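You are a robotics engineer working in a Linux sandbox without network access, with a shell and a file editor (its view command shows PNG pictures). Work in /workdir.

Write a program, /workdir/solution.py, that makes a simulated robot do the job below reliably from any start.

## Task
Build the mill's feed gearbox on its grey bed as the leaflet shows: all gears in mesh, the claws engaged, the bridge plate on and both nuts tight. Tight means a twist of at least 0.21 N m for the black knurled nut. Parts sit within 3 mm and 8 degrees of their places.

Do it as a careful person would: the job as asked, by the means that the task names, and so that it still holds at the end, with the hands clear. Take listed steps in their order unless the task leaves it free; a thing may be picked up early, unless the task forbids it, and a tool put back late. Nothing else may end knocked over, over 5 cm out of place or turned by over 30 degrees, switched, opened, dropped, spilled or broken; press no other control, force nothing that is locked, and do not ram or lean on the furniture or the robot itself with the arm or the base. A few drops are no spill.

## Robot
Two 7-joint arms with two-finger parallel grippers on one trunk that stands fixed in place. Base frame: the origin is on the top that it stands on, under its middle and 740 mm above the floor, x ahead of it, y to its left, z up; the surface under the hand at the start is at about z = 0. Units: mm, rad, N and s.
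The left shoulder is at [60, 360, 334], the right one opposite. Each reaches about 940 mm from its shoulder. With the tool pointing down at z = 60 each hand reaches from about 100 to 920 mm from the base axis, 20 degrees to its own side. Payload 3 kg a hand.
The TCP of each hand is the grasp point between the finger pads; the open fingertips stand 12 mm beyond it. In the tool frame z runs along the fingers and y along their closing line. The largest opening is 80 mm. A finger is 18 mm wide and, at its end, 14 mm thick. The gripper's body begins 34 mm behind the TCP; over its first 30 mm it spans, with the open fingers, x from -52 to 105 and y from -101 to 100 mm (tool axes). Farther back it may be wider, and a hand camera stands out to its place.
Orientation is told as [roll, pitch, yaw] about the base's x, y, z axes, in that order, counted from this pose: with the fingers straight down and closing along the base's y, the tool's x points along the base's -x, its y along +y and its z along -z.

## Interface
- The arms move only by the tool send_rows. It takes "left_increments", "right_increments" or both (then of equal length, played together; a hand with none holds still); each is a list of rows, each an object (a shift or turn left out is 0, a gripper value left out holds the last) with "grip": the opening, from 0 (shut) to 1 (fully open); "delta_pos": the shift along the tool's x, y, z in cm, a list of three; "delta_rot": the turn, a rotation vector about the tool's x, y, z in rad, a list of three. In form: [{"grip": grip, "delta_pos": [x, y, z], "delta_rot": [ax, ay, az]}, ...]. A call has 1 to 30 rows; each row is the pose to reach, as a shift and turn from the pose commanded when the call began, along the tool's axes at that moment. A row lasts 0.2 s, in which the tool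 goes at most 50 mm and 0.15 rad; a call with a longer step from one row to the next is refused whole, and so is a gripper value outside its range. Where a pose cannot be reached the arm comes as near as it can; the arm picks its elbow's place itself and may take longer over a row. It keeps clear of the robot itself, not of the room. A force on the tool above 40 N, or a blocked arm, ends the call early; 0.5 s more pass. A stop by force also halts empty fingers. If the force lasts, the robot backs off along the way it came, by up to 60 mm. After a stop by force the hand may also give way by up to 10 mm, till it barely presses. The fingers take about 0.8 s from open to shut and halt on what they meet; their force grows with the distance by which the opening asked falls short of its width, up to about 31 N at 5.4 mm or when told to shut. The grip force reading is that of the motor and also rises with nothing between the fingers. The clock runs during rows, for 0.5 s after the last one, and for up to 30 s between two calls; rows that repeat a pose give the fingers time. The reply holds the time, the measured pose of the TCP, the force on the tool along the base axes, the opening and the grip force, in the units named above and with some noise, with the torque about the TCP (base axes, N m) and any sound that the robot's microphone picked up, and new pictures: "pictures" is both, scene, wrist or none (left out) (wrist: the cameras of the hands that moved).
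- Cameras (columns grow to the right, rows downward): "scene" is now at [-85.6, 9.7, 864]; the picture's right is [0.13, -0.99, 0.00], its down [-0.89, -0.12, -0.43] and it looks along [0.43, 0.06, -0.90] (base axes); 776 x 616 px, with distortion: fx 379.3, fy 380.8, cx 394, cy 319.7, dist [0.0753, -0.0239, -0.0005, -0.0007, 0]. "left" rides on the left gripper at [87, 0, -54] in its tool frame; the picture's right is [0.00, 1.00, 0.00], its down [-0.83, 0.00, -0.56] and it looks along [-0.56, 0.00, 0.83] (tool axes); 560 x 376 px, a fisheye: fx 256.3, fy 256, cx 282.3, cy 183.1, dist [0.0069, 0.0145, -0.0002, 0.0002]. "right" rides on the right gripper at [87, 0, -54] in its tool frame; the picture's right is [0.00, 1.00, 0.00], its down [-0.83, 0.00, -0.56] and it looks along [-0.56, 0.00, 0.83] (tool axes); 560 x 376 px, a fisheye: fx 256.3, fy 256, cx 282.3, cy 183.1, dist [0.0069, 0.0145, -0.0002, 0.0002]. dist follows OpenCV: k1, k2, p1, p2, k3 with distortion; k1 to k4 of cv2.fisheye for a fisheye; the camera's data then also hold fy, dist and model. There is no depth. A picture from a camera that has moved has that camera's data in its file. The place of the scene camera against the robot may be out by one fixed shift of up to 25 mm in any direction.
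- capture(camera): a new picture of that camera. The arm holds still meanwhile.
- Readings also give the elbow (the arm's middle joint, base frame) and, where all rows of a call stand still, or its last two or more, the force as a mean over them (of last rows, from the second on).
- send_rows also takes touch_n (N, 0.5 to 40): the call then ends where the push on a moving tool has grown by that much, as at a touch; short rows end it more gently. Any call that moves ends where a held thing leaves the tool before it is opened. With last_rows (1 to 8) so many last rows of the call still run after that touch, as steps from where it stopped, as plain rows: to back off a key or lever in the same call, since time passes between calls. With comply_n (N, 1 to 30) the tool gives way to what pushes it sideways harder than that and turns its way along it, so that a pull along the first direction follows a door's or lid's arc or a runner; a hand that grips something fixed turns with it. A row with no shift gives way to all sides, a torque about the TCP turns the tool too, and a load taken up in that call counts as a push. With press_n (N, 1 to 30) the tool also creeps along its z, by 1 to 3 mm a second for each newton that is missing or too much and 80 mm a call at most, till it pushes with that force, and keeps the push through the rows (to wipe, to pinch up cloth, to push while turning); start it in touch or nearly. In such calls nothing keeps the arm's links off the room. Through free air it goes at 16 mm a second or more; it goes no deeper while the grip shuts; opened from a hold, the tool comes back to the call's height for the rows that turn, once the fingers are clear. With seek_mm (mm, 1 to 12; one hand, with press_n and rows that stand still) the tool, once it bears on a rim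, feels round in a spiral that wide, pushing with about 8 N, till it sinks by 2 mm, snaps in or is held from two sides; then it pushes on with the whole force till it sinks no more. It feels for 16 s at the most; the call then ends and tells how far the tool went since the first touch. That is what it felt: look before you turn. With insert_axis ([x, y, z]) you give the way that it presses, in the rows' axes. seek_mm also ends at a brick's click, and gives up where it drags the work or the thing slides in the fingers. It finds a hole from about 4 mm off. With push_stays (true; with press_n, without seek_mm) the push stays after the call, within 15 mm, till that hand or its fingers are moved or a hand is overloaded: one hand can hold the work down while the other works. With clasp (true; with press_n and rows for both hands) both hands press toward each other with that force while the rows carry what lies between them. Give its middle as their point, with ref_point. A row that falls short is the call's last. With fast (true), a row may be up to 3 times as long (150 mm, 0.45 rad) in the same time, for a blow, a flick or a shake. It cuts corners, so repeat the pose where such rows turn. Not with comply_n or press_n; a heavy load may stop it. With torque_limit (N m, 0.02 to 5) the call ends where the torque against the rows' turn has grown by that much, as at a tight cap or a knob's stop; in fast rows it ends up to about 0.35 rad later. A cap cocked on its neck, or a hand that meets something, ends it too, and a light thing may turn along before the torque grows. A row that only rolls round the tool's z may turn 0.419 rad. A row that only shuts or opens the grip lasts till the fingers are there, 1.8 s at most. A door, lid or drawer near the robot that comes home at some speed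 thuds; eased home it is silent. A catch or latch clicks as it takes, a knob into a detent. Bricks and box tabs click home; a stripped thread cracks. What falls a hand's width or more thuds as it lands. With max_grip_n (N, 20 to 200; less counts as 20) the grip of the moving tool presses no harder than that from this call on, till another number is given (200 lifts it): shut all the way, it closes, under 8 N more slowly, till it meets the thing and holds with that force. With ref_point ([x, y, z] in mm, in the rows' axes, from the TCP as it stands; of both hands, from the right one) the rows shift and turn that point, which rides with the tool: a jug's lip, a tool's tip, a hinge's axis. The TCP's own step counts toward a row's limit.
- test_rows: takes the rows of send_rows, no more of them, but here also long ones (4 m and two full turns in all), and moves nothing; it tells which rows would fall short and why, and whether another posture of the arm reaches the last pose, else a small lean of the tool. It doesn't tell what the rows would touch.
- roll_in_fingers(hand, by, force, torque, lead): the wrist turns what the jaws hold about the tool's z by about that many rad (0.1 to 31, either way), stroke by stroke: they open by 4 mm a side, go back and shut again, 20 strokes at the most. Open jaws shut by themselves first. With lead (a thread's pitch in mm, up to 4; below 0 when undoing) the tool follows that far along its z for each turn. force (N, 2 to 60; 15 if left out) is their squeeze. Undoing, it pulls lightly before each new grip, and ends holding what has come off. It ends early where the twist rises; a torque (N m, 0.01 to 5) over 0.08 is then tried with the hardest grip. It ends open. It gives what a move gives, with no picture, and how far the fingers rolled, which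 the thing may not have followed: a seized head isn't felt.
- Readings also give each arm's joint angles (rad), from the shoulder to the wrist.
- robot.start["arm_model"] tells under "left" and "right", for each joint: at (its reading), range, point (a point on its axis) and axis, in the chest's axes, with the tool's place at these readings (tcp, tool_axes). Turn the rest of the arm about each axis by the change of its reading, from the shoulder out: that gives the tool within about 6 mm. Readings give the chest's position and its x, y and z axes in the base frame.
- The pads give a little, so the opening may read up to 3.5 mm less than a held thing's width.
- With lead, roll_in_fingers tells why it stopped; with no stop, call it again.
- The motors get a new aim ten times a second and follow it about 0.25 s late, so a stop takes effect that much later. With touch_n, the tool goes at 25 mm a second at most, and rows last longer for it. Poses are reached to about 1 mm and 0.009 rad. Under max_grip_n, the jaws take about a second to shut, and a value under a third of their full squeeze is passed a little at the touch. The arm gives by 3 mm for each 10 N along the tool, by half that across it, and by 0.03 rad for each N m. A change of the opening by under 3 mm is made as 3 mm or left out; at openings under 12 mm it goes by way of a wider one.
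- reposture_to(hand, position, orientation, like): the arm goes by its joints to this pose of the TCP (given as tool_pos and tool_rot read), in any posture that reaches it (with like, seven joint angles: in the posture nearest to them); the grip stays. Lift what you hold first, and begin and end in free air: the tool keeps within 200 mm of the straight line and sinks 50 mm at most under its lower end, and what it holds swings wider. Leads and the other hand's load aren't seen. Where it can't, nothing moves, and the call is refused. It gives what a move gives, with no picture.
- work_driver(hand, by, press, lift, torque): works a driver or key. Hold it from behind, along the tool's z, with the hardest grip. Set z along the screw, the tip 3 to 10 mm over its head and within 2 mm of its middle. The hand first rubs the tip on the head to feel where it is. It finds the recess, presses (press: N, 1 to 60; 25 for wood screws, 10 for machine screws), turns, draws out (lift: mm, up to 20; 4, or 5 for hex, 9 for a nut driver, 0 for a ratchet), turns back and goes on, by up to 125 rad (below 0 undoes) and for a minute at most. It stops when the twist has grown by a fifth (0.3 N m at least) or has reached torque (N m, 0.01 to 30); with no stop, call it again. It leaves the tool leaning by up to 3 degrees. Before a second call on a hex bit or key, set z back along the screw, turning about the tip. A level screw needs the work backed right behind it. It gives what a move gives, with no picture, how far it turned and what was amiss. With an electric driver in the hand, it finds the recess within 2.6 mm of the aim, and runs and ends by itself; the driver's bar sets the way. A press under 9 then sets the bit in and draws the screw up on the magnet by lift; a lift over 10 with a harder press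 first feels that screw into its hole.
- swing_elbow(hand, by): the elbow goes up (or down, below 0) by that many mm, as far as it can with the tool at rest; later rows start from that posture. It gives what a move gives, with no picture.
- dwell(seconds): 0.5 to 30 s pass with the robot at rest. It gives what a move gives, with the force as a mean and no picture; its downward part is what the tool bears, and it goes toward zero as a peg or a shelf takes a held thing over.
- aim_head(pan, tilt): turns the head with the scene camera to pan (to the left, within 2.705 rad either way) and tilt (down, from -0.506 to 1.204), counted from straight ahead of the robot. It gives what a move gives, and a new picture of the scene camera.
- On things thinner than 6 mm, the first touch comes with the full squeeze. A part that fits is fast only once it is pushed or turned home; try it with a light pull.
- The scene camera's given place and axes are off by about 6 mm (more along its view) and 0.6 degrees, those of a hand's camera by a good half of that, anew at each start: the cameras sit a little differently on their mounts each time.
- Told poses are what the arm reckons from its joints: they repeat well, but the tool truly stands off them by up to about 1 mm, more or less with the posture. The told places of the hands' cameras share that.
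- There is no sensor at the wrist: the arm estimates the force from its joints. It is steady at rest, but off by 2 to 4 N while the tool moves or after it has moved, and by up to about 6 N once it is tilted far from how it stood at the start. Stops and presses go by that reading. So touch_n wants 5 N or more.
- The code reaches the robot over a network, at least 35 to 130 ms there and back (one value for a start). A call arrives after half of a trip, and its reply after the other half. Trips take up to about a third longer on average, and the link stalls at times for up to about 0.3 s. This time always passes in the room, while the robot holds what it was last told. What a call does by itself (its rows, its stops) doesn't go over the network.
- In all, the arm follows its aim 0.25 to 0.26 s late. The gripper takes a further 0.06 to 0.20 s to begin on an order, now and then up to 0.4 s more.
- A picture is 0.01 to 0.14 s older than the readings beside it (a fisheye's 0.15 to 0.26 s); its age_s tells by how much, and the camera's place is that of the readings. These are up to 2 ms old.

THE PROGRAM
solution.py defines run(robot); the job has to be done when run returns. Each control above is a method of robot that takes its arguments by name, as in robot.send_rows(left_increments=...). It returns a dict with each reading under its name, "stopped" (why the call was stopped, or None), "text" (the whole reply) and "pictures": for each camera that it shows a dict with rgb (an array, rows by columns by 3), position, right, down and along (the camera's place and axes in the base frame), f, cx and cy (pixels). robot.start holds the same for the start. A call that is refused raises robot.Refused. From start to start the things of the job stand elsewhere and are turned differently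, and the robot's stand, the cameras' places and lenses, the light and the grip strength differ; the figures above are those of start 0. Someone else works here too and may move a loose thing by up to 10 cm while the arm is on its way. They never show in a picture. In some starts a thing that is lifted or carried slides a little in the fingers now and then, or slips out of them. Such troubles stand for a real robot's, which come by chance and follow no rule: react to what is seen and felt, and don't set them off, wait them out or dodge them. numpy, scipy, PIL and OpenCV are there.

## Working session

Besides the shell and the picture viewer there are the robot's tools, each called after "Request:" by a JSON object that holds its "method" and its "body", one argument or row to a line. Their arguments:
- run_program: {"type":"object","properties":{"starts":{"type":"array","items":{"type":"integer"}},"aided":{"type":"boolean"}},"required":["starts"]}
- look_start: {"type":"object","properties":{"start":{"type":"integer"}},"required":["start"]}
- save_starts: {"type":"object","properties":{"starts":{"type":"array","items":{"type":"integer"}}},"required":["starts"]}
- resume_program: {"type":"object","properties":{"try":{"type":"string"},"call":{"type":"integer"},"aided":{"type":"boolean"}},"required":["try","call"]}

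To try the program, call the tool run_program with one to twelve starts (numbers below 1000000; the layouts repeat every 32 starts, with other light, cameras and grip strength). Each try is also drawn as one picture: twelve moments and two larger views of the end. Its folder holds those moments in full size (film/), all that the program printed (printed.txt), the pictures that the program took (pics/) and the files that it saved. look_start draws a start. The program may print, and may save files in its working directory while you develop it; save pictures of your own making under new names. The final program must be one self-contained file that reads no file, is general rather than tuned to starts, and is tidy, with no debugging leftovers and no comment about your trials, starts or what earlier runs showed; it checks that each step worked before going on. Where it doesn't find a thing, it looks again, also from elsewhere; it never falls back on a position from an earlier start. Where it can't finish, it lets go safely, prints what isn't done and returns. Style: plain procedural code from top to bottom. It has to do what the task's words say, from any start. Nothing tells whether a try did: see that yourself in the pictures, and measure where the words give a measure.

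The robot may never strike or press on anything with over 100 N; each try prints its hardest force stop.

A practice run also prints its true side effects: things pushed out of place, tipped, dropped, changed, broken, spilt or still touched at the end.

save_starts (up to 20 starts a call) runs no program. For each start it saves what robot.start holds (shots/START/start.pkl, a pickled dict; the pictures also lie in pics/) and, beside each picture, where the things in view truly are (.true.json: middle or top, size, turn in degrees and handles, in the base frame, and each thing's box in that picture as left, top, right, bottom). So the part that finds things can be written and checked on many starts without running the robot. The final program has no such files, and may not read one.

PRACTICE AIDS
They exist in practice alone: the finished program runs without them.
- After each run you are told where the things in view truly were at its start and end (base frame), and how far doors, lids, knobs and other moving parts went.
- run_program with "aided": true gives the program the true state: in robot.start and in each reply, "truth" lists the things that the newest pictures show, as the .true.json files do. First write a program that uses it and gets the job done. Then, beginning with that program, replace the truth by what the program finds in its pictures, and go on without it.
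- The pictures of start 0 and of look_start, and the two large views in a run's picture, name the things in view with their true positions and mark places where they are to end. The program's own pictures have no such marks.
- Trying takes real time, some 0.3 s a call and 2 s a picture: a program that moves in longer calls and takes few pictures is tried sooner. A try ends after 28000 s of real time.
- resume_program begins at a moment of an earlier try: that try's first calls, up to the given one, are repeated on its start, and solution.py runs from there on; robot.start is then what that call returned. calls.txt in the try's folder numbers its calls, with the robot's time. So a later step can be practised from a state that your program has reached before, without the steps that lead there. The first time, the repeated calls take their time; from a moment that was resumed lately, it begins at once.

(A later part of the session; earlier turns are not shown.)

```bash
cd /workdir && wc -l src/*.py && cat runs/048_start128/log.txt | tail -80
```

```text
   253 src/a_head.py
   183 src/b_arm.py
   117 src/c_see.py
    88 src/d_fit.py
   155 src/e_survey.py
   142 src/f_plan.py
   278 src/f_refind.py
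   586 src/g_steps.py
    79 src/x_kin.py
    60 src/x_vis.py
    41 src/y_dbg.py
    21 src/z_drop.py
     5 src/z_peek.py
     9 src/z_survey.py
    40 src/z_t1.py
     7 src/z_t2.py
    19 src/z_t3.py
    37 src/z_t4.py
    40 src/z_t5.py
    26 src/z_t6.py
    35 src/z_t7.py
    28 src/z_t8.py
  2249 total
   felt [-0.45 -0.11 82.9 ] stopped in row 3 ( [2.2, -1.7, 0.5]
30.0 26.0 model -2.0 real -3.1 [-11.65 -29.9  -23.94]
   felt [-0.05 -0.61 80.5 ] stopped in row 3 ( [2.7, -1.4, 0.9]
30.0 35.0 model -3.0 real -5.5 [-14.28 -29.46 -32.41]
   felt [ 0.15 -0.21 80.2 ] stopped in row 4 ( [3.7, -2.4, 2.3]
30.0 44.0 model 7.0 real -5.8 [-18.89 -29.91 -39.9 ]
   felt [ 0.15 -0.61 75.7 ] stopped in row 3 ( [2.4, -1.9, 0.9]
30.0 53.0 model 7.0 real -10.3 [-19.85 -29.5  -49.98]
   felt [ 0.55  0.49 75.7 ]  [2.6, -1.5, -1.3]
30.0 62.0 model 20.0 real -10.3 [-24.39 -30.5  -57.33]
   felt [-0.05  0.69 75.1 ]  [2.3, -1.9, -0.8]
30.0 71.0 model 19.0 real -10.9 [-29.05 -30.71 -65.74]
   felt [-0.05  0.89 69.3 ]  [1.3, -1.9, -0.8]
30.0 80.0 model 14.0 real -16.7 [-29.01 -30.9  -76.45]
   felt [ 0.05  0.69 65.8 ]  [2.2, -2.7, -1.7]
30.0 89.0 model 8.0 real -20.2 [-30.86 -30.7  -85.83]
   felt [ 0.05  0.09 65.8 ]  [2.5, -2.5, -0.1]
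30.0 98.0 model 2.0 real -20.2 [-35.7  -30.1  -93.41]
   felt [-0.25  0.79 65.7 ]  [2.3, -2.2, -0.8]
30.0 107.0 model -4.0 real -20.3 [ -40.63  -30.91 -101.27]
   felt [-0.15  0.19 65.8 ]  [2.0, -2.1, 0.8]
30.0 116.0 model -5.0 real -20.2 [ -45.51  -30.21 -108.75]
   felt [ 0.25  0.39 66.1 ]  [2.2, -0.8, -0.3]
30.0 125.0 model -7.0 real -19.9 [ -50.39  -30.41 -115.83]
   felt [-0.35  0.49 66.2 ]  [2.1, -1.9, 0.3]
30.0 134.0 model -13.0 real -19.8 [ -55.65  -30.52 -123.87]
   felt [ 0.25 -0.61 83.2 ] stopped in row 3 ( [2.6, -1.1, 0.0]
42.0 26.0 model -2.0 real -2.8 [-11.55 -41.39 -23.18]
   felt [-0.15  0.09 80.2 ] stopped in row 3 ( [3.0, -1.3, 2.6]
42.0 35.0 model -3.0 real -5.8 [-14.11 -42.16 -32.62]
   felt [-0.25 -0.41 80.3 ] stopped in row 4 ( [1.5, -2.4, -0.6]
42.0 44.0 model 7.0 real -5.7 [-19.03 -41.68 -40.26]
   felt [-0.05  0.19 75.3 ] stopped in row 4 ( [1.8, -1.4, -0.1]
42.0 53.0 model 5.0 real -10.7 [-19.76 -42.3  -50.29]
   felt [ 0.05 -0.21 74.4 ]  [1.7, -2.9, -1.1]
42.0 62.0 model 18.0 real -11.6 [-23.55 -41.8  -58.45]
   felt [ 0.05 -0.41 73.9 ]  [3.0, -1.0, -0.2]
42.0 71.0 model 18.0 real -12.1 [-27.97 -41.6  -66.31]
   felt [-0.05  0.19 68.3 ]  [2.8, -2.8, -2.0]
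42.0 80.0 model 12.0 real -17.7 [-28.16 -42.2  -76.99]
   felt [-0.55  0.39 65.7 ]  [2.4, -1.0, -0.5]
42.0 89.0 model 7.0 real -20.3 [-31.08 -42.4  -86.4 ]
   felt [-0.05 -0.51 65.7 ]  [2.9, -1.2, -1.1]
42.0 98.0 model 1.0 real -20.3 [-35.64 -41.6  -93.52]
   felt [-0.25 -0.11 65.8 ]  [2.2, -2.2, -0.2]
42.0 107.0 model -5.0 real -20.2 [ -40.7   -41.91 -101.25]
   felt [-0.25 -0.01 65.9 ]  [1.6, -1.5, 0.1]
42.0 116.0 model -5.0 real -20.1 [ -45.63  -42.01 -108.78]
   felt [-0.85 -0.11 65.3 ]  [2.7, -2.6, 0.2]
42.0 125.0 model -7.0 real -20.7 [ -50.3   -41.91 -117.19]
   felt [-0.35 -0.21 65.5 ]  [3.3, -2.2, -0.4]
42.0 134.0 model -13.0 real -20.5 [ -55.04  -41.82 -124.25]
   felt [ 0.45 -0.81 66.1 ] stopped in row 9 ( [2.0, -1.8, 0.5]
70.0 26.0 model -17.0 real -19.9 [  2.87 -69.46 -31.67]
   felt [ 0.25 -0.41 80.7 ] stopped in row 4 ( [2.6, -0.1, 1.7]
70.0 38.0 model 2.0 real -5.3 [-16.04 -69.52 -34.73]
   felt [ 0.75  0.29 77.4 ] stopped in row 3 ( [2.0, -1.3, 1.2]
70.0 50.0 model 7.0 real -8.6 [-19.7  -70.19 -46.11]
   felt [-0.45  0.19 68.9 ] stopped in row 20  [2.3, -2.4, 0.5]
70.0 62.0 model -1.0 real -17.1 [-19.75 -69.94 -61.94]
   felt [-0.65 -0.71 66.5 ]  [2.5, -2.3, -1.1]
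70.0 74.0 model -9.0 real -19.5 [-23.85 -69.15 -73.51]
   felt [-0.55 -0.11 66.1 ]  [2.8, -1.9, -0.8]
70.0 86.0 model -16.0 real -19.9 [-29.94 -69.82 -83.67]
   felt [-0.35 -0.31 66.3 ]  [2.4, -1.9, -0.1]
70.0 98.0 model -24.0 real -19.7 [-36.48 -69.42 -93.63]
   felt [-0.05  0.29 65.9 ]  [2.0, -0.6, 0.7]
94.0 26.0 model -17.0 real -20.1 [  2.62 -94.38 -32.55]
   felt [ 0.35  0.19 78.  ] stopped in row 6 ( [1.7, -0.4, 2.7]
94.0 38.0 model 2.0 real -8.0 [-15.18 -94.21 -35.34]
   felt [ 0.65  0.19 75.4 ] stopped in row 5 ( [1.2, -1.1, 0.2]
94.0 50.0 model 7.0 real -10.6 [-19.4  -94.12 -46.74]
   felt [-0.25 -0.01 66.9 ]  [1.6, -1.6, 4.1]
94.0 62.0 model -1.0 real -19.1 [-19.42 -93.74 -62.53]
   felt [-0.45  0.09 65.8 ]  [1.6, -1.5, -0.1]
94.0 74.0 model -9.0 real -20.2 [-23.08 -93.73 -74.07]
   felt [-0.65  0.29 65.4 ]  [2.4, -1.8, -1.4]
94.0 86.0 model -16.0 real -20.6 [-29.31 -93.87 -84.57]
   felt [-0.85 -0.31 65.3 ]  [2.0, -1.5, -1.4]
94.0 98.0 model -24.0 real -20.7 [-35.8  -93.22 -94.9 ]
```

```bash
cd /workdir && cat src/a_head.py src/b_arm.py
```

```text
"""Builds the mill's feed gearbox on its bed. Lengths are in mm, angles in rad, forces in N."""
import cv2
import numpy as np
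from scipy.optimize import least_squares
from scipy.spatial import KDTree
from scipy.spatial.transform import Rotation
import pickle, time  #DBG

UP = np.array([0., 0., 1.])
LEVEL = np.eye(3)[:2]
RING = np.array([(np.cos(angle), np.sin(angle), 0.) for angle in np.arange(36) * np.pi / 18])
ALL_YAWS = np.arange(24) * np.pi / 12

# The robot.
HANDS = ('right', 'left')
OTHER = {'right': 'left', 'left': 'right'}
SIDE = {'right': 1, 'left': -1}
DOWNWARD = np.diag([-1., 1., -1.])      # the tool's axes at roll = pitch = yaw = 0
UPPER_ARM, ELBOW_CRANK, FOREARM, WRIST_CRANK, HAND_LENGTH = 316., 82.5, 384., 88., 206.7
MOUNT = np.array([87., 0., -54.]), np.array([[0., -.827, -.5622], [1., 0., 0.], [0., -.5622, .827]])
BRACKET = (80., 36.)                            # how far the mast's bracket hides the bench, ahead and sideways
TRAVEL_HEIGHT, APPROACH_HEIGHT = 195., 165.     # of the TCP, for moves by the joints and for straight ones
TILTS = (0., .2, .35, -.35, .55, .7, .85, .95, 1.1)     # of the hand, where it cannot come straight down
DIPS = (-.42, -.55)                             # tilts in which it takes a lying part to stand it up
FINGER_ROOM, NARROW_ROOM = 14., 2.              # how much wider than a part the fingers come down
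RELEASE_ROOM = 9.                               # and go up
MOST_SLIDE = 6.5                                # by which a part may have slid down in the fingers
DETOUR_COST = 20.                               # of putting a part down and taking it again
NUT_GRIP = 30.                                  # which limits the twist on a nut

# Where a hand looks over the bench from: angle toward the other arm, distance from its shoulder, height and tilt.
NEAR_SPOTS = [(inward, 400., 300., .45) for inward in (-.35, .15, .65, 1.15)]
FAR_SPOTS = [(inward, 540., 290., .25) for inward in (1.1, .6, .1, -.5)] + [(inward, 400., 300., .45) for inward in (-.9, -1.45)]

# The bed. Places on it are counted along its length from the middle axle, positive toward the nearer stud.
BED_MIDDLE, BED_TOP, HOLE_RADIUS = -7.5, 20., 5.2
AXLE_PLACES, AXLE_TOP = (52.5, 0., -52.5), 81.
STUD_PLACES, STUD_TOP, THREAD_PITCH = (100., -115.), 86., 1.25
STAND_PLACES, STAND_FLOOR = (-40., 0., 40.), 6.
KIT_REACH = 440.        # the kit lies within this distance to either side of its bed
WALL_DISTANCE = 470.    # behind the bed

# Colours as middle and spread of (log brightness, log red/green, log blue/green) against the mat.
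COLOURS = {
    'mat': ((0., 0., 0.), (2., .07, .06)),
    'grey': ((.25, .17, .11), (.3, .06, .06)),
    'bright': ((.85, .19, .15), (.33, .06, .06)),
    'black': ((-.2, .17, .18), (.35, .07, .07)),
    'cream': ((.75, .25, 0.), (.35, .06, .07)),
    'brass': ((.3, .38, -.85), (.6, .14, .3)),
    'copper': ((-.1, .56, -.3), (.6, .17, .2)),
    'wood': ((.1, .46, -.28), (.35, .08, .1)),
    'blue': ((0., .03, .33), (.6, .1, .11)),
}

# The things as they stand upright, with heights from their foot.
#   size: length, width and height of a flat thing      body: (radius, bottom, top) of a round thing's cylinders
#   rims: (radius, height) of its sharp edges           teeth: their number and outer radius
#   face: (inner radius, outer radius, height) of the coloured face by which it is known
#   grips: (width between the fingers, height of the TCP, steepest tilt of the hand)
#   lying: height of the foot and slope of the axis when it lies on its side
THINGS = {
    'bed': dict(size=(265., 84., BED_TOP), colour='grey'),
    'lugs': dict(size=(310., 26., 10.), colour='grey'),
    'stand': dict(size=(128., 48., 20.), colour='wood'),
    'plate': dict(size=(244., 30., 10.), colour='bright', grips=[(30., 13.5, .35)]),
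    'stud': dict(body=[(4., 0., 66.)], rims=[(3., 66.)]),
    'axle': dict(body=[(5., 0., 76.)], rims=[(2.9, 0.), (2.9, 76.)], colour='bright', face=(0., 3., 76.),
                 grips=[(10., 63., 1.1)], lying=(5., 0.), reversible=True),
    'bush': dict(body=[(12.4, 0., 4.), (7.9, 4., 47.)], colour='copper', face=(4.5, 8., 47.),
                 rims=[(5., 0.), (12.4, 0.), (12.4, 4.), (7.9, 46.8), (5., 46.8)],
                 grips=[(16., 42., 1.1)], lying=(12.7, -.104)),
    'black gear': dict(body=[(14.5, 0., 12.), (12.2, 12., 42.)], teeth=(14, 20.), colour='black', face=(8.5, 12.2, 42.),
                       rims=[(8.2, 0.), (14.5, 0.), (14.5, 11.2), (12.2, 41.3), (8.2, 41.3)],
                       grips=[(24., 39., 1.1)], lying=(22., -.24)),
    'steel gear': dict(body=[(31.7, 0., 12.), (13.6, 12., 18.)], teeth=(28, 37.5), colour='bright', face=(14., 32., 12.), height=23.,
                       rims=[(8.1, 0.), (31.7, 0.), (31.7, 11.), (13.6, 17.2), (8.1, 17.2)],
                       grips=[(27., 24.7, .35), (74., 13.5, .85)], lying=(37., 0.)),
    'spacer': dict(body=[(12.3, 0., 23.)], colour='bright', face=(8.5, 12.3, 22.5),
                   rims=[(8.1, 0.), (12.3, 0.), (12.3, 22.1), (8.1, 22.1)],
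                   grips=[(24., 26., 1.)], lying=(12., 0.), reversible=True),
    'brass gear': dict(body=[(17., 5., 17.), (12., 17., 24.)], teeth=(16, 22.5), colour='brass',
                       face=(9., 18., 20.), rims=[(8.1, 5.5), (17., 5.5), (17., 16.3), (12., 23.3), (8.1, 23.3)],
                       grips=[(44., 19., 1.), (24., 30., .35)], lying=(22., 0.)),
    'cream gear': dict(body=[(29.3, 0., 12.), (13.6, 12., 19.)], teeth=(26, 35.), colour='cream', face=(9., 30., 12.),
                       rims=[(8.1, 0.), (29.3, 0.), (29.3, 11.), (13.6, 18.), (8.1, 18.)],
                       grips=[(69., 13.5, .85), (27., 25., .35)], lying=(34.5, 0.)),
    'pillar': dict(body=[(10.2, 0., 48.)], colour='blue', face=(4., 10.3, 47.5),
                   rims=[(4., 0.), (10.2, 0.), (10.2, 47.2), (4., 47.2)],
                   grips=[(20., 42., 1.1)], lying=(10., 0.), reversible=True),
    'nut': dict(body=[(8.7, 0., 5.), (14.8, 5., 17.)], colour='black', face=(5., 14.4, 17.),
                rims=[(4.4, .3), (8.7, .3), (8.7, 5.), (14.8, 5.5), (14.8, 16.2), (4.4, 16.2)],
                grips=[(29., 17., 1.)], lying=(14.6, 0.)),
}

# The leaflet's steps as (part, place on the bed, height of the part's foot when it is home).
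STEPS = ([('axle', along, 5.) for along in AXLE_PLACES] + [('bush', along, 20.) for along in AXLE_PLACES] +
         [('black gear', 52.5, 24.), ('steel gear', 0., 24.), ('spacer', -52.5, 24.), ('brass gear', 0., 42.),
          ('cream gear', -52.5, 47.)] + [('pillar', along, 20.) for along in STUD_PLACES] +
         [('plate', BED_MIDDLE, 68.)] + [('nut', along, 78.) for along in STUD_PLACES])

# Parts that may have to be turned to go home: between which heights teeth or claws meet end on, and the turns to try.
TURNS = {'steel gear': (10.7, 13.3, (.11, .055, -.055, .028, -.083, .083, -.028)),
         'cream gear': (10.7, 13.3, (.12, .06, -.06, .03, -.09, .09, -.03)),
         'brass gear': (2., 9.5, (.7, -.7, .35, -.35, 1.05, -1.05)),
         'plate': (0., 0., (.012, -.012, .024, -.024))}

S = {}      # all that the program has learnt so far


class Stuck(Exception):
    """A step cannot be finished."""


class Dropped(Exception):
    """The part has left the fingers."""


# ---------------------------------------------------------------- geometry

def turn(axis, angle):
    x, y, z = axis
    k = np.array([[0., -z, y], [z, 0., -x], [-y, x, 0.]])
    return np.eye(3) + np.sin(angle) * k + (1 - np.cos(angle)) * k @ k


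def turn_vector(matrix):
    return cv2.Rodrigues(matrix)[0].ravel()


def dot(a, b):
    return np.sum(a * b, -1, keepdims=True)


def unit(vector):
    return vector / np.sqrt(dot(vector, vector))


def wrap(angle, period=2 * np.pi):
    return (angle + period / 2) % period - period / 2


def heading(angle):
    return np.stack([np.cos(angle), np.sin(angle), np.zeros_like(angle)], -1)


def bearing(vector):
    return float(np.arctan2(vector[1], vector[0]))


def at_height(point, z):
    return np.array([point[0], point[1], z], float)


def apart(a, b):
    return float(np.hypot(a[0] - b[0], a[1] - b[1]))


def floor_grid(centre, reach_x, reach_y, cell):
    xs, ys = (centre[axis] + np.linspace(-reach, reach, round(2 * reach / cell) + 1) for axis, reach in enumerate((reach_x, reach_y)))
    return np.dstack(np.meshgrid(xs, ys, [0.], indexing='ij'))


def yaw_of(axes):
    return bearing(axes[:, 1]) - np.pi / 2


def tool_axes(yaw, tilt=0.):
    """Fingers down; a tilt about the closing line lifts the camera's side of the hand."""
    return turn(UP, yaw) @ turn((0., 1., 0.), tilt) @ DOWNWARD


# ---------------------------------------------------------------- things
# A thing has a kind, the place of its foot, a yaw, and a lean by which its top is tipped toward that yaw.

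def add_thing(kind, place, yaw=0., loose=True):
    S['things'].append(dict(kind=kind, place=place, yaw=yaw, lean=0., loose=loose, failed=set()))
    return S['things'][-1]


def is_flat(kind):
    return 'size' in THINGS[kind]


def height_of(kind):
    return THINGS[kind]['size'][2] if is_flat(kind) else THINGS[kind].get('height', THINGS[kind]['body'][-1][2])


def axes_of(thing):
    return turn(UP, thing['yaw']) @ turn((0., 1., 0.), thing['lean'])


def middle_of(thing):
    return thing['place'] + axes_of(thing)[:, 2] * height_of(thing['kind']) / 2


def shell(kind):
    """The cylinders of a round thing, teeth included."""
    body = THINGS[kind]['body']
    widest = max(body)[0]
    return [(THINGS[kind].get('teeth', (0, widest))[1] if radius == widest else radius, bottom, top) for radius, bottom, top in body]


def column(radius, bottom, top):
    rings = [(r, top) for r in np.arange(radius, 0, -8.)] + [(radius, z) for z in np.arange(bottom, top - 3, 10.)]
    return np.vstack([r * RING[::1 if r > 14 else 3] + z * UP for r, z in rings])


def cloud(thing):
    """Points on the outside of a thing."""
    if is_flat(thing['kind']):
        length, width, top = THINGS[thing['kind']]['size']
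        face = floor_grid((0, 0), length / 2, width / 2, 4.)
        edge = np.vstack([face[0], face[-1], face[:, 0], face[:, -1]])
        points = np.vstack([face.reshape(-1, 3) + top * UP] + [edge + z * UP for z in np.arange(0., top, 5.)])
    else:
        points = np.vstack([column(*piece) for piece in shell(thing['kind'])])
    return thing['place'] + points @ axes_of(thing).T


def top_of(thing):
    return cloud(thing)[:, 2].max()


def footprint(thing, points, margin):
    """Which of these points lie within the margin of a thing, seen from above."""
    kind = thing['kind']
    local = np.abs((points - middle_of(thing)) @ turn(UP, thing['yaw']))[..., :2]
    if is_flat(kind):
        return (local - np.array(THINGS[kind]['size'][:2]) / 2).max(-1) < margin
    if is_lying(thing):
        return (local - (height_of(kind) / 2, max(shell(kind))[0])).max(-1) < margin
    return np.linalg.norm(local, axis=-1) < max(shell(kind))[0] + margin


def is_lying(thing):
    return 0 < thing['lean'] < np.pi


def is_on_pin(thing):
    return thing['place'][2] > BED_TOP and not thing['lean'] and not is_flat(thing['kind'])


def others_than(thing):
    return [other for other in S['things'] if other is not thing]


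def on_bed(hand, along, z=0.):
    """A point over the bed's middle line, as that arm reckons it."""
    x, y, yaw = S['bed'][hand]
    return np.array([x, y, z]) + along * heading(yaw)


# ---------------------------------------------------------------- the arms

def call(name, **arguments):
    reply = getattr(S['robot'], name)(**arguments)
    if 'left_tool_pos' in reply:
        S['reading'] = reply
    if reply.get('stopped') and 'touch_n' not in arguments and 'torque_limit' not in arguments: log('   STOP', name, reply['stopped'][:150], [pose(h)[0] for h in HANDS])  #DBG
    if 'sound' in reply.get('text', ''): log('   SOUND', reply['text'][reply['text'].find('sound'):][:80])  #DBG
    return reply


def pose(hand):
    reading = S['reading']
    axes = Rotation.from_euler('xyz', reading[hand + '_tool_rot']).as_matrix() @ DOWNWARD
    return np.array(reading[hand + '_tool_pos']), axes


def opening(hand):
    return S['reading'][hand + '_gripper_width']


def shoulder(hand):
    return np.array(S['model'][hand]['point'][0]) + S['chest']


def around_shoulder(hand, inward, distance, z, tilt=0.):
    """The pose at that angle (toward the other arm) and distance from a shoulder, with the camera on the near side."""
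    angle = SIDE[hand] * inward
    return at_height(shoulder(hand) + distance * heading(angle), z), tool_axes(angle, tilt)


def posture(hand, pos, axes):
    """The easiest joint angles for a pose and how strained they are, or None where there are none.
    They are sought over the last joint's range and both ways of the wrist. The left arm mirrors the right."""
    mirror = np.array([1., SIDE[hand], 1.])
    tool_x, tool_y, tool_z = (axes * np.outer(mirror, mirror)).T
    q7 = np.tile(np.arange(-3.4, 1.85, .1), 2)[:, None]
    crank = np.sin(q7) * tool_y - np.cos(q7) * tool_x
    wrist = (pos - shoulder(hand)) * mirror - HAND_LENGTH * tool_z - WRIST_CRANK * crank

    bends = np.linspace(3.1, .5, 60)
    along = FOREARM + UPPER_ARM * np.cos(bends) + ELBOW_CRANK * np.sin(bends)
    across = ELBOW_CRANK * (np.cos(bends) - 1) - UPPER_ARM * np.sin(bends)
    span = np.sqrt(dot(wrist, wrist))
    q4, along, across = (np.interp(span, np.hypot(along, across), table) for table in (bends, along, across))

    ratio = along / np.hypot(dot(wrist, crank), dot(wrist, tool_z))
    way = np.repeat([-1, 1], len(q7) // 2)[:, None]
    q6 = wrap(np.arctan2(dot(wrist, crank), dot(wrist, tool_z)) + way * np.arccos(np.minimum(ratio, 1)))
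    forearm = np.cos(q6) * tool_z + np.sin(q6) * crank
    fore_x = (wrist - along * forearm) / across
    upper, upper_x = np.cos(q4) * forearm - np.sin(q4) * fore_x, np.sin(q4) * forearm + np.cos(q4) * fore_x
    wrist_x = np.sin(q6) * tool_z - np.cos(q6) * crank
    q5 = np.arctan2(dot(wrist_x, np.cross(forearm, fore_x)), dot(wrist_x, fore_x))
    lean = np.where(dot(upper * (1, 1, 0), wrist) < 0, -1, 1)
    q1 = np.arctan2(lean * upper[:, 1:2], lean * upper[:, :1])
    q2 = lean * np.arccos(np.clip(upper[:, 2:], -1, 1))
    hinge = heading(q1[:, 0] + np.pi / 2)
    q3 = np.arctan2(dot(upper_x, hinge), dot(upper_x, np.cross(hinge, upper)))

    joints = np.hstack([q1, q2, q3, q4, q5, q6, q7])
    low, high = np.transpose(S['model'][hand]['range'])
    elbow_height = UPPER_ARM * upper[:, 2] + ELBOW_CRANK * upper_x[:, 2]
    valid = ((joints > low + .035) & (joints < high - .035)).all(1) & (ratio[:, 0] < 1) & (q4[:, 0] > .62)
    valid &= (elbow_height > 0) & (np.abs(q5[:, 0]) < 1.7) & (wrist[:, 2] + shoulder(hand)[2] > 150)
    if not valid.any():
        return None
    twisted = np.abs(q5) * (1.5 + 200 * np.maximum(q4 - 2.9, 0))
    strain = (320 - elbow_height) / 80 + (twisted + .15 * (q7 + .7) ** 2 + 6 * np.maximum(np.abs(q4 - 1.9) - .9, 0))[:, 0]
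    best = np.where(valid, strain, np.inf).argmin()
    return joints[best], strain[best]


def tool_pose(hand, joints):
    model = S['model'][hand]
    pos, axes = np.array(model['tcp']), np.transpose(model['tool_axes'])
    for point, axis, angle in list(zip(model['point'], model['axis'], joints - model['at']))[::-1]:
        pos, axes = point + turn(axis, angle) @ (pos - point), turn(axis, angle) @ axes
    return pos + S['chest'], axes


def check_hold(hand):
    held = S['held']
    if held and held['hand'] == hand:
        if 'left the tool' in (S['reading']['stopped'] or '') or opening(hand) < held['width'] - 5:
            raise Dropped


def jump(hand, pos, axes):
    """Goes to a pose by the joints, if the way is clear. Tells whether it got there."""
    found = posture(hand, pos, axes)
    if found is None or not way_is_clear(hand, found[0]):
        return False
    try:
        reply = call('reposture_to', hand=hand, position=pos.tolist(), like=found[0].tolist(),
                     orientation=Rotation.from_matrix(axes @ DOWNWARD).as_euler('xyz').tolist())
    except S['robot'].Refused as refusal:
        log('   refused', hand, pose(hand)[0], pos, np.array(S['reading'][hand + '_joint angles']), found[0], refusal)  #DBG
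        return False
    arrived = not reply['stopped'] and np.linalg.norm(pose(hand)[0] - pos) < 5
    S['aim'][hand] = (pos, axes) if arrived else pose(hand)
    check_hold(hand)
    return arrived


def row_to(hand, pos, axes, share=1.):
    start, start_axes = S['aim'][hand]
    return dict(delta_pos=(share * start_axes.T @ (pos - start) / 10).tolist(),
                delta_rot=(share * turn_vector(start_axes.T @ axes)).tolist())


def can_reach(hand, *poses):
    """Whether the hand can go straight from one of these poses to the next."""
    text = call('test_rows', **{hand + '_increments': [row_to(hand, *goal) for goal in poses]})['text']
    if 'fall short' in text: log('   test_rows', hand, poses[-1][0], text[text.find('row '):][:110])  #DBG
    return 'fall short' not in text


def has_posture(hand, pos, axes):
    """Whether the robot has any posture for that pose which is clear of its own body."""
    return 'no clear posture' not in call('test_rows', **{hand + '_increments': [row_to(hand, pos, axes)]})['text']


def move(hand, pos=None, axes=None, width=None, step=40., rest=0, **options):
    """Goes straight to a pose in steps, sets the opening, and then holds still for some rows. Tells whether it got there."""
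    start, start_axes = S['aim'][hand]
    pos = start if pos is None else pos
    axes = start_axes if axes is None else axes
    steps = max(np.linalg.norm(pos - start) / step, np.linalg.norm(turn_vector(start_axes.T @ axes)) / .12)
    count = int(np.clip(np.ceil(steps), 1, 30 - rest))
    rows = [row_to(hand, pos, axes, min(number / count, 1)) for number in range(1, count + rest + 1)]
    if width is not None:
        rows = [dict(row, grip=float(np.clip(width / 80, 0, 1))) for row in rows]
    reply = call('send_rows', **{hand + '_increments': rows}, **options)
    arrived = not reply['stopped'] and np.linalg.norm(pose(hand)[0] - pos) < 4
    S['aim'][hand] = (pos, axes) if arrived and 'press_n' not in options else pose(hand)
    check_hold(hand)
    return arrived


def set_opening(hand, width):
    move(hand, width=width, rest=3)


def rise(hand, z=APPROACH_HEIGHT):
    pos = S['aim'][hand][0]
    if pos[2] < z - 1:
        move(hand, at_height(pos, z))


def place_of(hand, foot):
    """Where a foot is that rides with the hand and is given in the tool's axes."""
    pos, axes = pose(hand)
    return pos + axes @ foot


def carry(hand, foot, place, axes=None, **options):
    axes = S['aim'][hand][1] if axes is None else axes
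    return move(hand, place - axes @ foot, axes, **options)


def lower(hand, foot, goal, z, step=2.):
    """Lowers a foot over the goal till it is at z, or touches twice at one height. Returns its height."""
    touched_at = np.inf
    for _ in range(8):
        aim = max(place_of(hand, foot)[2] - 29 * step, z)
        arrived = carry(hand, foot, at_height(goal, aim), step=step, touch_n=8)
        height = place_of(hand, foot)[2]
        if height < z + 3 and (aim == z or not arrived) or not arrived and touched_at < height + 1.5:
            break
        if not arrived:
            touched_at = height
            carry(hand, foot, at_height(goal, height + 2))
    log('   down' if S['held'] else '   felt', place_of(hand, foot) - at_height(goal, 0), (S['reading']['stopped'] or '')[:18], S['reading'][hand + '_wrist_force'])  #DBG
    return height


def look(hand):
    move(hand, rest=1, pictures='wrist')
    keep(hand, S['reading']['pictures'][hand])  #DBG
    return make_view(hand, S['reading']['pictures'][hand], *pose(hand))
```

```bash
cd /workdir && cat src/f_plan.py src/e_survey.py
```

```text
# ---------------------------------------------------------------- keeping clear

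def robot_body(hand, margin):
    """Points on the mast, the arms' bases and the other arm's shoulder."""
    mast = at_height(S['chest'], 0.)
    pieces = [(mast, 55., 0., 15.), (mast, 37., 15., 140.), (mast - (35., 0., 0.), 37., 140., 450.),
              (shoulder(hand), 86., 0., 200.), (shoulder(OTHER[hand]), 86., 0., 240.), (shoulder(OTHER[hand]), 125., 240., 420.)]
    return np.vstack([at_height(centre, 0.) + column(radius + margin, *ends) for centre, radius, *ends in pieces])


def obstacles(hand, skip, steps=()):
    """Points on all that stands about, but for one thing, and on the parts of these steps as they will sit."""
    seated = [dict(kind=kind, place=on_bed(hand, along, seat), yaw=S['bed'][hand][2], lean=0.) for kind, along, seat in steps]
    return np.vstack([S['clutter'], robot_body(hand, 10. if steps else 0.)] + [cloud(thing) for thing in others_than(skip) + seated])


def gaps(points, pos, axes, width):
    """How far each piece of the hand is from the nearest of these points."""
    inner = min(width, 80.) / 2
    pieces = np.array([
        [(-9, inner, -10), (9, inner + 14, 12)],        # finger tips
        [(-11, inner, -34), (11, inner + 28, -10)],     # finger roots
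        [(-31, 0, -100), (31, 45, -34)],                # palm
        [(-31, 45, -100), (31, 102, -34)],              # ends of the body
        [(-53, 0, -100), (-31, 40, -44)],               # plug
        [(31, 0, -100), (106, 18, -42)],                # camera
        [(-60, 0, -260), (60, 60, -100)],               # wrist
    ], np.float32)
    local = np.float32((points - pos) @ axes)
    local = local[(np.abs(local + (0, 0, 120)) < (125, 125, 150)).all(1), None]
    local[..., 1] = np.abs(local[..., 1])
    return np.maximum(pieces[:, 0] - local, local - pieces[:, 1]).max(2).min(0, initial=99.)


def sees_past_mast(place, pos, axes):
    """Whether the bracket on the mast leaves the hand's camera a free line to that place."""
    line = np.linspace(place, pos + axes @ MOUNT[0], 12)[3:] - S['chest']
    return not (np.abs(line[:, :2]) < BRACKET).all(1).any()


def ways_to(hand, points, place, foot, width, tilt, yaws):
    """The poses, as (cost, position, axes), in which the hand can come down among these points till a foot
    (given in the tool's axes) is at that place; the roomiest and easiest first. Near misses are tried a little turned."""
    points = points[np.linalg.norm(points[:, :2] - place[:2], axis=1) < 330]
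    ways, near_misses = [], []
    for yaw in yaws:
        axes = tool_axes(yaw, tilt)
        pos = place - axes @ foot
        over = at_height(pos, APPROACH_HEIGHT)
        low = sees_past_mast(place, pos, axes) and posture(hand, pos, axes)
        high = low and posture(hand, over, axes)
        if high:
            room = np.minimum(gaps(points, pos, axes, width), gaps(points, over, axes, 80.))
            if room.min() > 0:
                ways.append((10 * np.exp(-room / 4).sum() + max(low[1], high[1]) + 4 * abs(tilt), pos, axes))
            elif room.min() > -5 and yaws is ALL_YAWS:
                near_misses += [yaw + change for change in (-.1, -.05, .05, .1)]
    if near_misses and not ways:
        return ways_to(hand, points, place, foot, width, tilt, near_misses)
    return sorted(ways, key=lambda way: way[0])


# ---------------------------------------------------------------- getting about

def in_the_open(hand, pos, axes):
    """The pose above and ahead of this one that is far enough from the robot's body for a move by the joints."""
    x = pos[0]
    for centre, radius in ((shoulder(OTHER[hand]), 295.), (S['chest'], 240.), (shoulder(hand), 310.)):
        if abs(pos[1] - centre[1]) < radius:
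            x = max(x, centre[0] + np.sqrt(radius ** 2 - (pos[1] - centre[1]) ** 2))
    spot = np.array([x, pos[1], max(pos[2], TRAVEL_HEIGHT)])
    return spot, turn(UP, bearing(spot - shoulder(hand)) - bearing(pos - shoulder(hand))) @ axes


def way_is_clear(hand, joints):
    """Whether the hand and its load pass all tall things when the arm goes evenly to these joint angles."""
    held = S['held'] if S['held'] and S['held']['hand'] == hand else dict(thing=None, points=np.zeros((1, 3)))
    points = np.vstack([S['clutter']] + [cloud(thing) for thing in others_than(held['thing'])])
    points = points[points[:, 2] > 40]
    tree, room = KDTree(points), []
    for between in np.linspace(S['reading'][hand + '_joint angles'], joints, 25):
        pos, axes = tool_pose(hand, between)
        room.append(min(gaps(points, pos, axes, 80.).min(), tree.query(pos + held['points'] @ axes.T, distance_upper_bound=30.)[0].min()))
    if min(room) < min(room[0], room[-1], 13.) - 1: log('   way not clear', pose(hand)[0], pos, np.array(room).round())  #DBG
    return min(room) >= min(room[0], room[-1], 13.) - 1


def withdraw(hand):
    rise(hand)
    pos, axes = S['aim'][hand]
    spot, spot_axes = in_the_open(hand, pos, axes)
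    if np.linalg.norm(spot - pos) > 1:
        move(hand, spot, spot_axes)


def swing(hand, pos, axes):
    """Takes a hand from wherever it is to a pose in the open. Where it needs room it goes by way of high points
    near the shoulder, and if need be in its easiest attitude."""
    withdraw(hand)
    start, start_axes = S['aim'][hand]
    for point, kept_axes in ((start, start_axes), (start, None), (pos, None), (pos, axes)):
        if jump(hand, pos, axes):
            return True
        spot, easy_axes = around_shoulder(hand, SIDE[hand] * bearing(point - shoulder(hand)), 420., 280.)
        jump(hand, in_the_open(hand, spot, easy_axes)[0], easy_axes if kept_axes is None else kept_axes)
    return jump(hand, pos, axes)


def make_way_for(hand):
    if S['working'] != hand:
        roomy = hand == 'right' or (S['bed'] and S['bed'][hand][1] < 150)
        swing(OTHER[hand], *around_shoulder(OTHER[hand], -1.4 if roomy else -.4, 500., 380.))
        S['working'] = hand


def travel(hand, pos, axes, *beyond):
    """Brings a hand to a pose over the bench from which it can go straight on to the poses beyond,
    with the other arm out of the way. Tells whether it got there."""
    spot, spot_axes = in_the_open(hand, pos, axes)
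    if posture(hand, spot, spot_axes) is None:
        return False
    make_way_for(hand)
    if not swing(hand, spot, spot_axes):
        return False
    if np.allclose(spot, pos) and not beyond:
        return True
    return can_reach(hand, (pos, axes), *beyond) and move(hand, pos, axes)


def come_over(hand, ways):
    """Brings the hand over its goal in the first of these ways that the robot can go down in. Tells whether it did."""
    tries = 0
    for _, pos, axes in ways:
        make_way_for(hand)
        if not has_posture(hand, pos, axes): log('   no posture', hand, pos, '%.2f' % yaw_of(axes))  #DBG
        if tries < 4 and has_posture(hand, pos, axes):
            tries += 1
            if travel(hand, at_height(pos, APPROACH_HEIGHT), axes, (pos, axes)):
                return True
    return False


# ---------------------------------------------------------------- looking round

def look_round(hand, spots):
    views = []
    for spot in spots:
        pos, axes = around_shoulder(hand, *spot)
        if S['bed'] and abs(pos[1] - S['bed'][hand][1]) > KIT_REACH + 100:
            continue
        if travel(hand, pos, axes):
            views.append(look(hand))
    return views


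def look_over_bench():
    return [view for hand in S['hands'] for view in look_round(hand, NEAR_SPOTS + FAR_SPOTS)]


def find_bed():
    grid = floor_grid((300, 0), 300, 900, 3.)
    for shift in (0., .25):
        for hand in HANDS:
            S['views'] += look_round(hand, [(inward + shift, *rest) for inward, *rest in NEAR_SPOTS])
        scores, yaws = long_scores(S['views'], 'bed', grid, np.pi / 2 + np.arange(-.5, .51, .05))
        score, place, index = peaks(scores, grid, 1)[0]
        log('bed', score, place, yaws[index])  #DBG
        if score > .4:
            S['bed'] = {hand: np.r_[place[:2], yaws[index]] for hand in HANDS}
            return
    raise Stuck('the bed was not found')


def fit_mount(hand, views):
    """Fits how a camera really sits on its hand, and where the bed is, to the bed's holes in these views."""
    def misses(values, sightings):
        S['mount'][hand] = MOUNT[0] + values[:3], MOUNT[1] @ cv2.Rodrigues(values[3:6])[0]
        S['bed'][hand] = values[6:]
        errors = [project(view, on_bed(hand, along, BED_TOP)) - pixel for view, along, pixel in sightings]
        return np.r_[np.ravel(errors) / .3, values[:3] / 4, values[3:6] / .008]

    values = np.r_[np.zeros(6), S['bed'][hand]]
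    for reach in (22., 8., 3.):
        sightings = []
        for view in views:
            for along in AXLE_PLACES:
                place, contrast = find_hole(view, on_bed(hand, along, BED_TOP), HOLE_RADIUS, reach)
                if contrast > .12 and sample(view['open'], project(view, place + 8 * RING)).min() > .99:
                    sightings.append((view, along, project(view, place)))
        if len(sightings) < 9:
            return False
        values = least_squares(misses, values, loss='soft_l1', x_scale='jac', args=(sightings,)).x
    errors = np.abs(misses(values, sightings)[:-6]) * .3
    log('mount', hand, len(sightings), values[:3], values[3:6] * 1000, values[6:8], round(values[8], 4), 'px', np.percentile(errors, [50, 90, 100]))  #DBG
    return np.median(errors) < .5


def orient_bed(hand, views):
    """The studs stand at unequal distances from the middle axle; they tell which end of the bed is which."""
    evidence = [sum(fit_edges([view], dict(kind='stud', place=on_bed(hand, way * along, BED_TOP), yaw=0., lean=0.), LEVEL, 1.)[1]
                    for view in views for along in STUD_PLACES) for way in (1, -1)]
    log('studs', hand, evidence)  #DBG
    if evidence[1] > evidence[0]:
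        S['bed'][hand] = S['bed'][hand] + (0., 0., np.pi)


def calibrate(hand):
    """Looks at the bed's holes from places along it, with the hand turned all ways. Tells whether the fit is good."""
    views = []
    for shift in (0., .35):
        for twist, along, z in ((-1.8, -70, 145), (-1.1, 70, 215), (-.4, 70, 145), (.3, -70, 215),
                                (1., -70, 145), (1.7, 70, 145), (2.4, 0, 215), (3., 0, 145)):
            line = on_bed(hand, along) - shoulder(hand)
            pos, axes = around_shoulder(hand, SIDE[hand] * bearing(line), np.clip(np.hypot(*line[:2]), 340, 740), z)
            if travel(hand, pos, turn(UP, SIDE[hand] * (twist + shift)) @ axes):
                views.append(look(hand))
        if fit_mount(hand, views):
            orient_bed(hand, views)
            S['views'] += views[1::2]
            return True
    return False


def survey():
    """Finds the bed, calibrates the arms that reach it, and takes pictures of all the bench around it."""
    find_bed()
    for hand in HANDS[::-1]:
        if apart(on_bed(hand, 0.), shoulder(hand)) < 800 and calibrate(hand):
            S['hands'].append(hand)
            S['views'] += look_round(hand, FAR_SPOTS)
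    if not S['hands']:
        raise Stuck("the bed's holes could not be measured")
    S['views'] = [view for view in S['views'] if view['hand'] in S['hands']]


# ---------------------------------------------------------------- what stands where

def best_spot(views, kind, grid, others, near=None):
    """The likeliest place on the grid for a loose thing of that kind, clear of the others, as (score, place, yaw)."""
    if is_flat(kind):
        scores, yaws = long_scores(views, kind, grid, np.arange(0, np.pi, .05))
    else:
        scores, yaws = round_scores(views, kind, grid), np.zeros(grid.shape[:2])
    for other in others:
        scores[footprint(other, grid, 7.)] = -1
    scores[np.abs(grid[..., 1] - on_bed(S['hands'][0], 0.)[1]) > KIT_REACH] -= .3
    if near is not None:
        scores[np.linalg.norm(grid - near, axis=2) > 9] = -1
    score, place, index = peaks(scores, grid, 1)[0]
    return score, place, yaws[index]


def take_stock():
    """Lists the bed and the kit's parts, the most distinct kinds first."""
    hand = S['hands'][0]
    for kind in ('bed', 'lugs'):
        add_thing(kind, on_bed(hand, BED_MIDDLE), S['bed'][hand][2], loose=False)
    for along in STUD_PLACES:
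        add_thing('stud', on_bed(hand, along, BED_TOP), loose=False)
    grid = floor_grid((290, S['bed'][hand][1]), 290, KIT_REACH + 60, 2.)
    for kind in ('stand', 'plate', 'cream gear', 'steel gear', 'brass gear', 'bush', 'bush', 'bush',
                 'pillar', 'pillar', 'spacer', 'black gear', 'nut', 'nut'):
        score, place, yaw = best_spot(S['views'], kind, grid, S['things'])
        add_thing(kind, place, yaw)
        log('stock', kind, place, '%.2f' % score, 'err %.1f' % terr(S['things'][-1]))  #DBG
        if kind == 'stand':
            for along in STAND_PLACES:
                add_thing('axle', at_height(place + along * heading(yaw), STAND_FLOOR))
    S['stock'] = [dict(thing) for thing in S['things']]


def map_clutter():
    """Whatever else hides the mat from all sides is in the way, and so is the wall. Leaflets lean away from their foot."""
    cell, levels = 8., np.array([3., 15., 28., 42., 56., 70., 90., 115., 145., 180., 220.])
    bed = on_bed(S['hands'][0], 0.)
    grid = floor_grid((480, bed[1]), 256, KIT_REACH + 200, cell)
    points = grid + levels[:, None, None, None] * UP
    solid = np.ones(points.shape[:-1], bool)
    for view in S['views']:
        mat = cv2.erode(np.float32(likeness(view, 'mat') > .2) * view['open'], np.ones((3, 3)))
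        solid &= sample(mat, project(view, points)) < .5
    solid[5:] = np.logical_and.accumulate(solid[5:])
    for thing in S['things']:
        solid[:, footprint(thing, grid, 22.)] = False
    for hand in HANDS:
        solid[3:, np.linalg.norm(grid - at_height(shoulder(hand), 0), axis=2) < 260] = False
    height = (solid * (1.15 * levels + 6)[:, None, None]).max(0)
    beyond_mat = (grid[..., 0] <= 480) & (np.convolve(solid[0].all(0), np.ones(11), 'same') > 0)
    height[beyond_mat] = np.minimum(height[beyond_mat], 60.)
    for row in np.flatnonzero(grid[:, 0, 0] > 480):
        height[row] = np.minimum(height[row], height[row - 1] + 1.45 * cell + 4 * (height[row - 1] == 0))
    layers = [grid[height > z] + np.minimum(height[height > z], z + 20)[:, None] * UP for z in np.arange(0., 270., 20.)]
    wall = [(bed[0] + WALL_DISTANCE, y, z) for y in np.arange(-1000., 1000., 25.) for z in np.arange(0., 600., 25.)]
    S['clutter'] = np.vstack(layers + [wall])
    S['height'] = (grid, height)  #DBG
```

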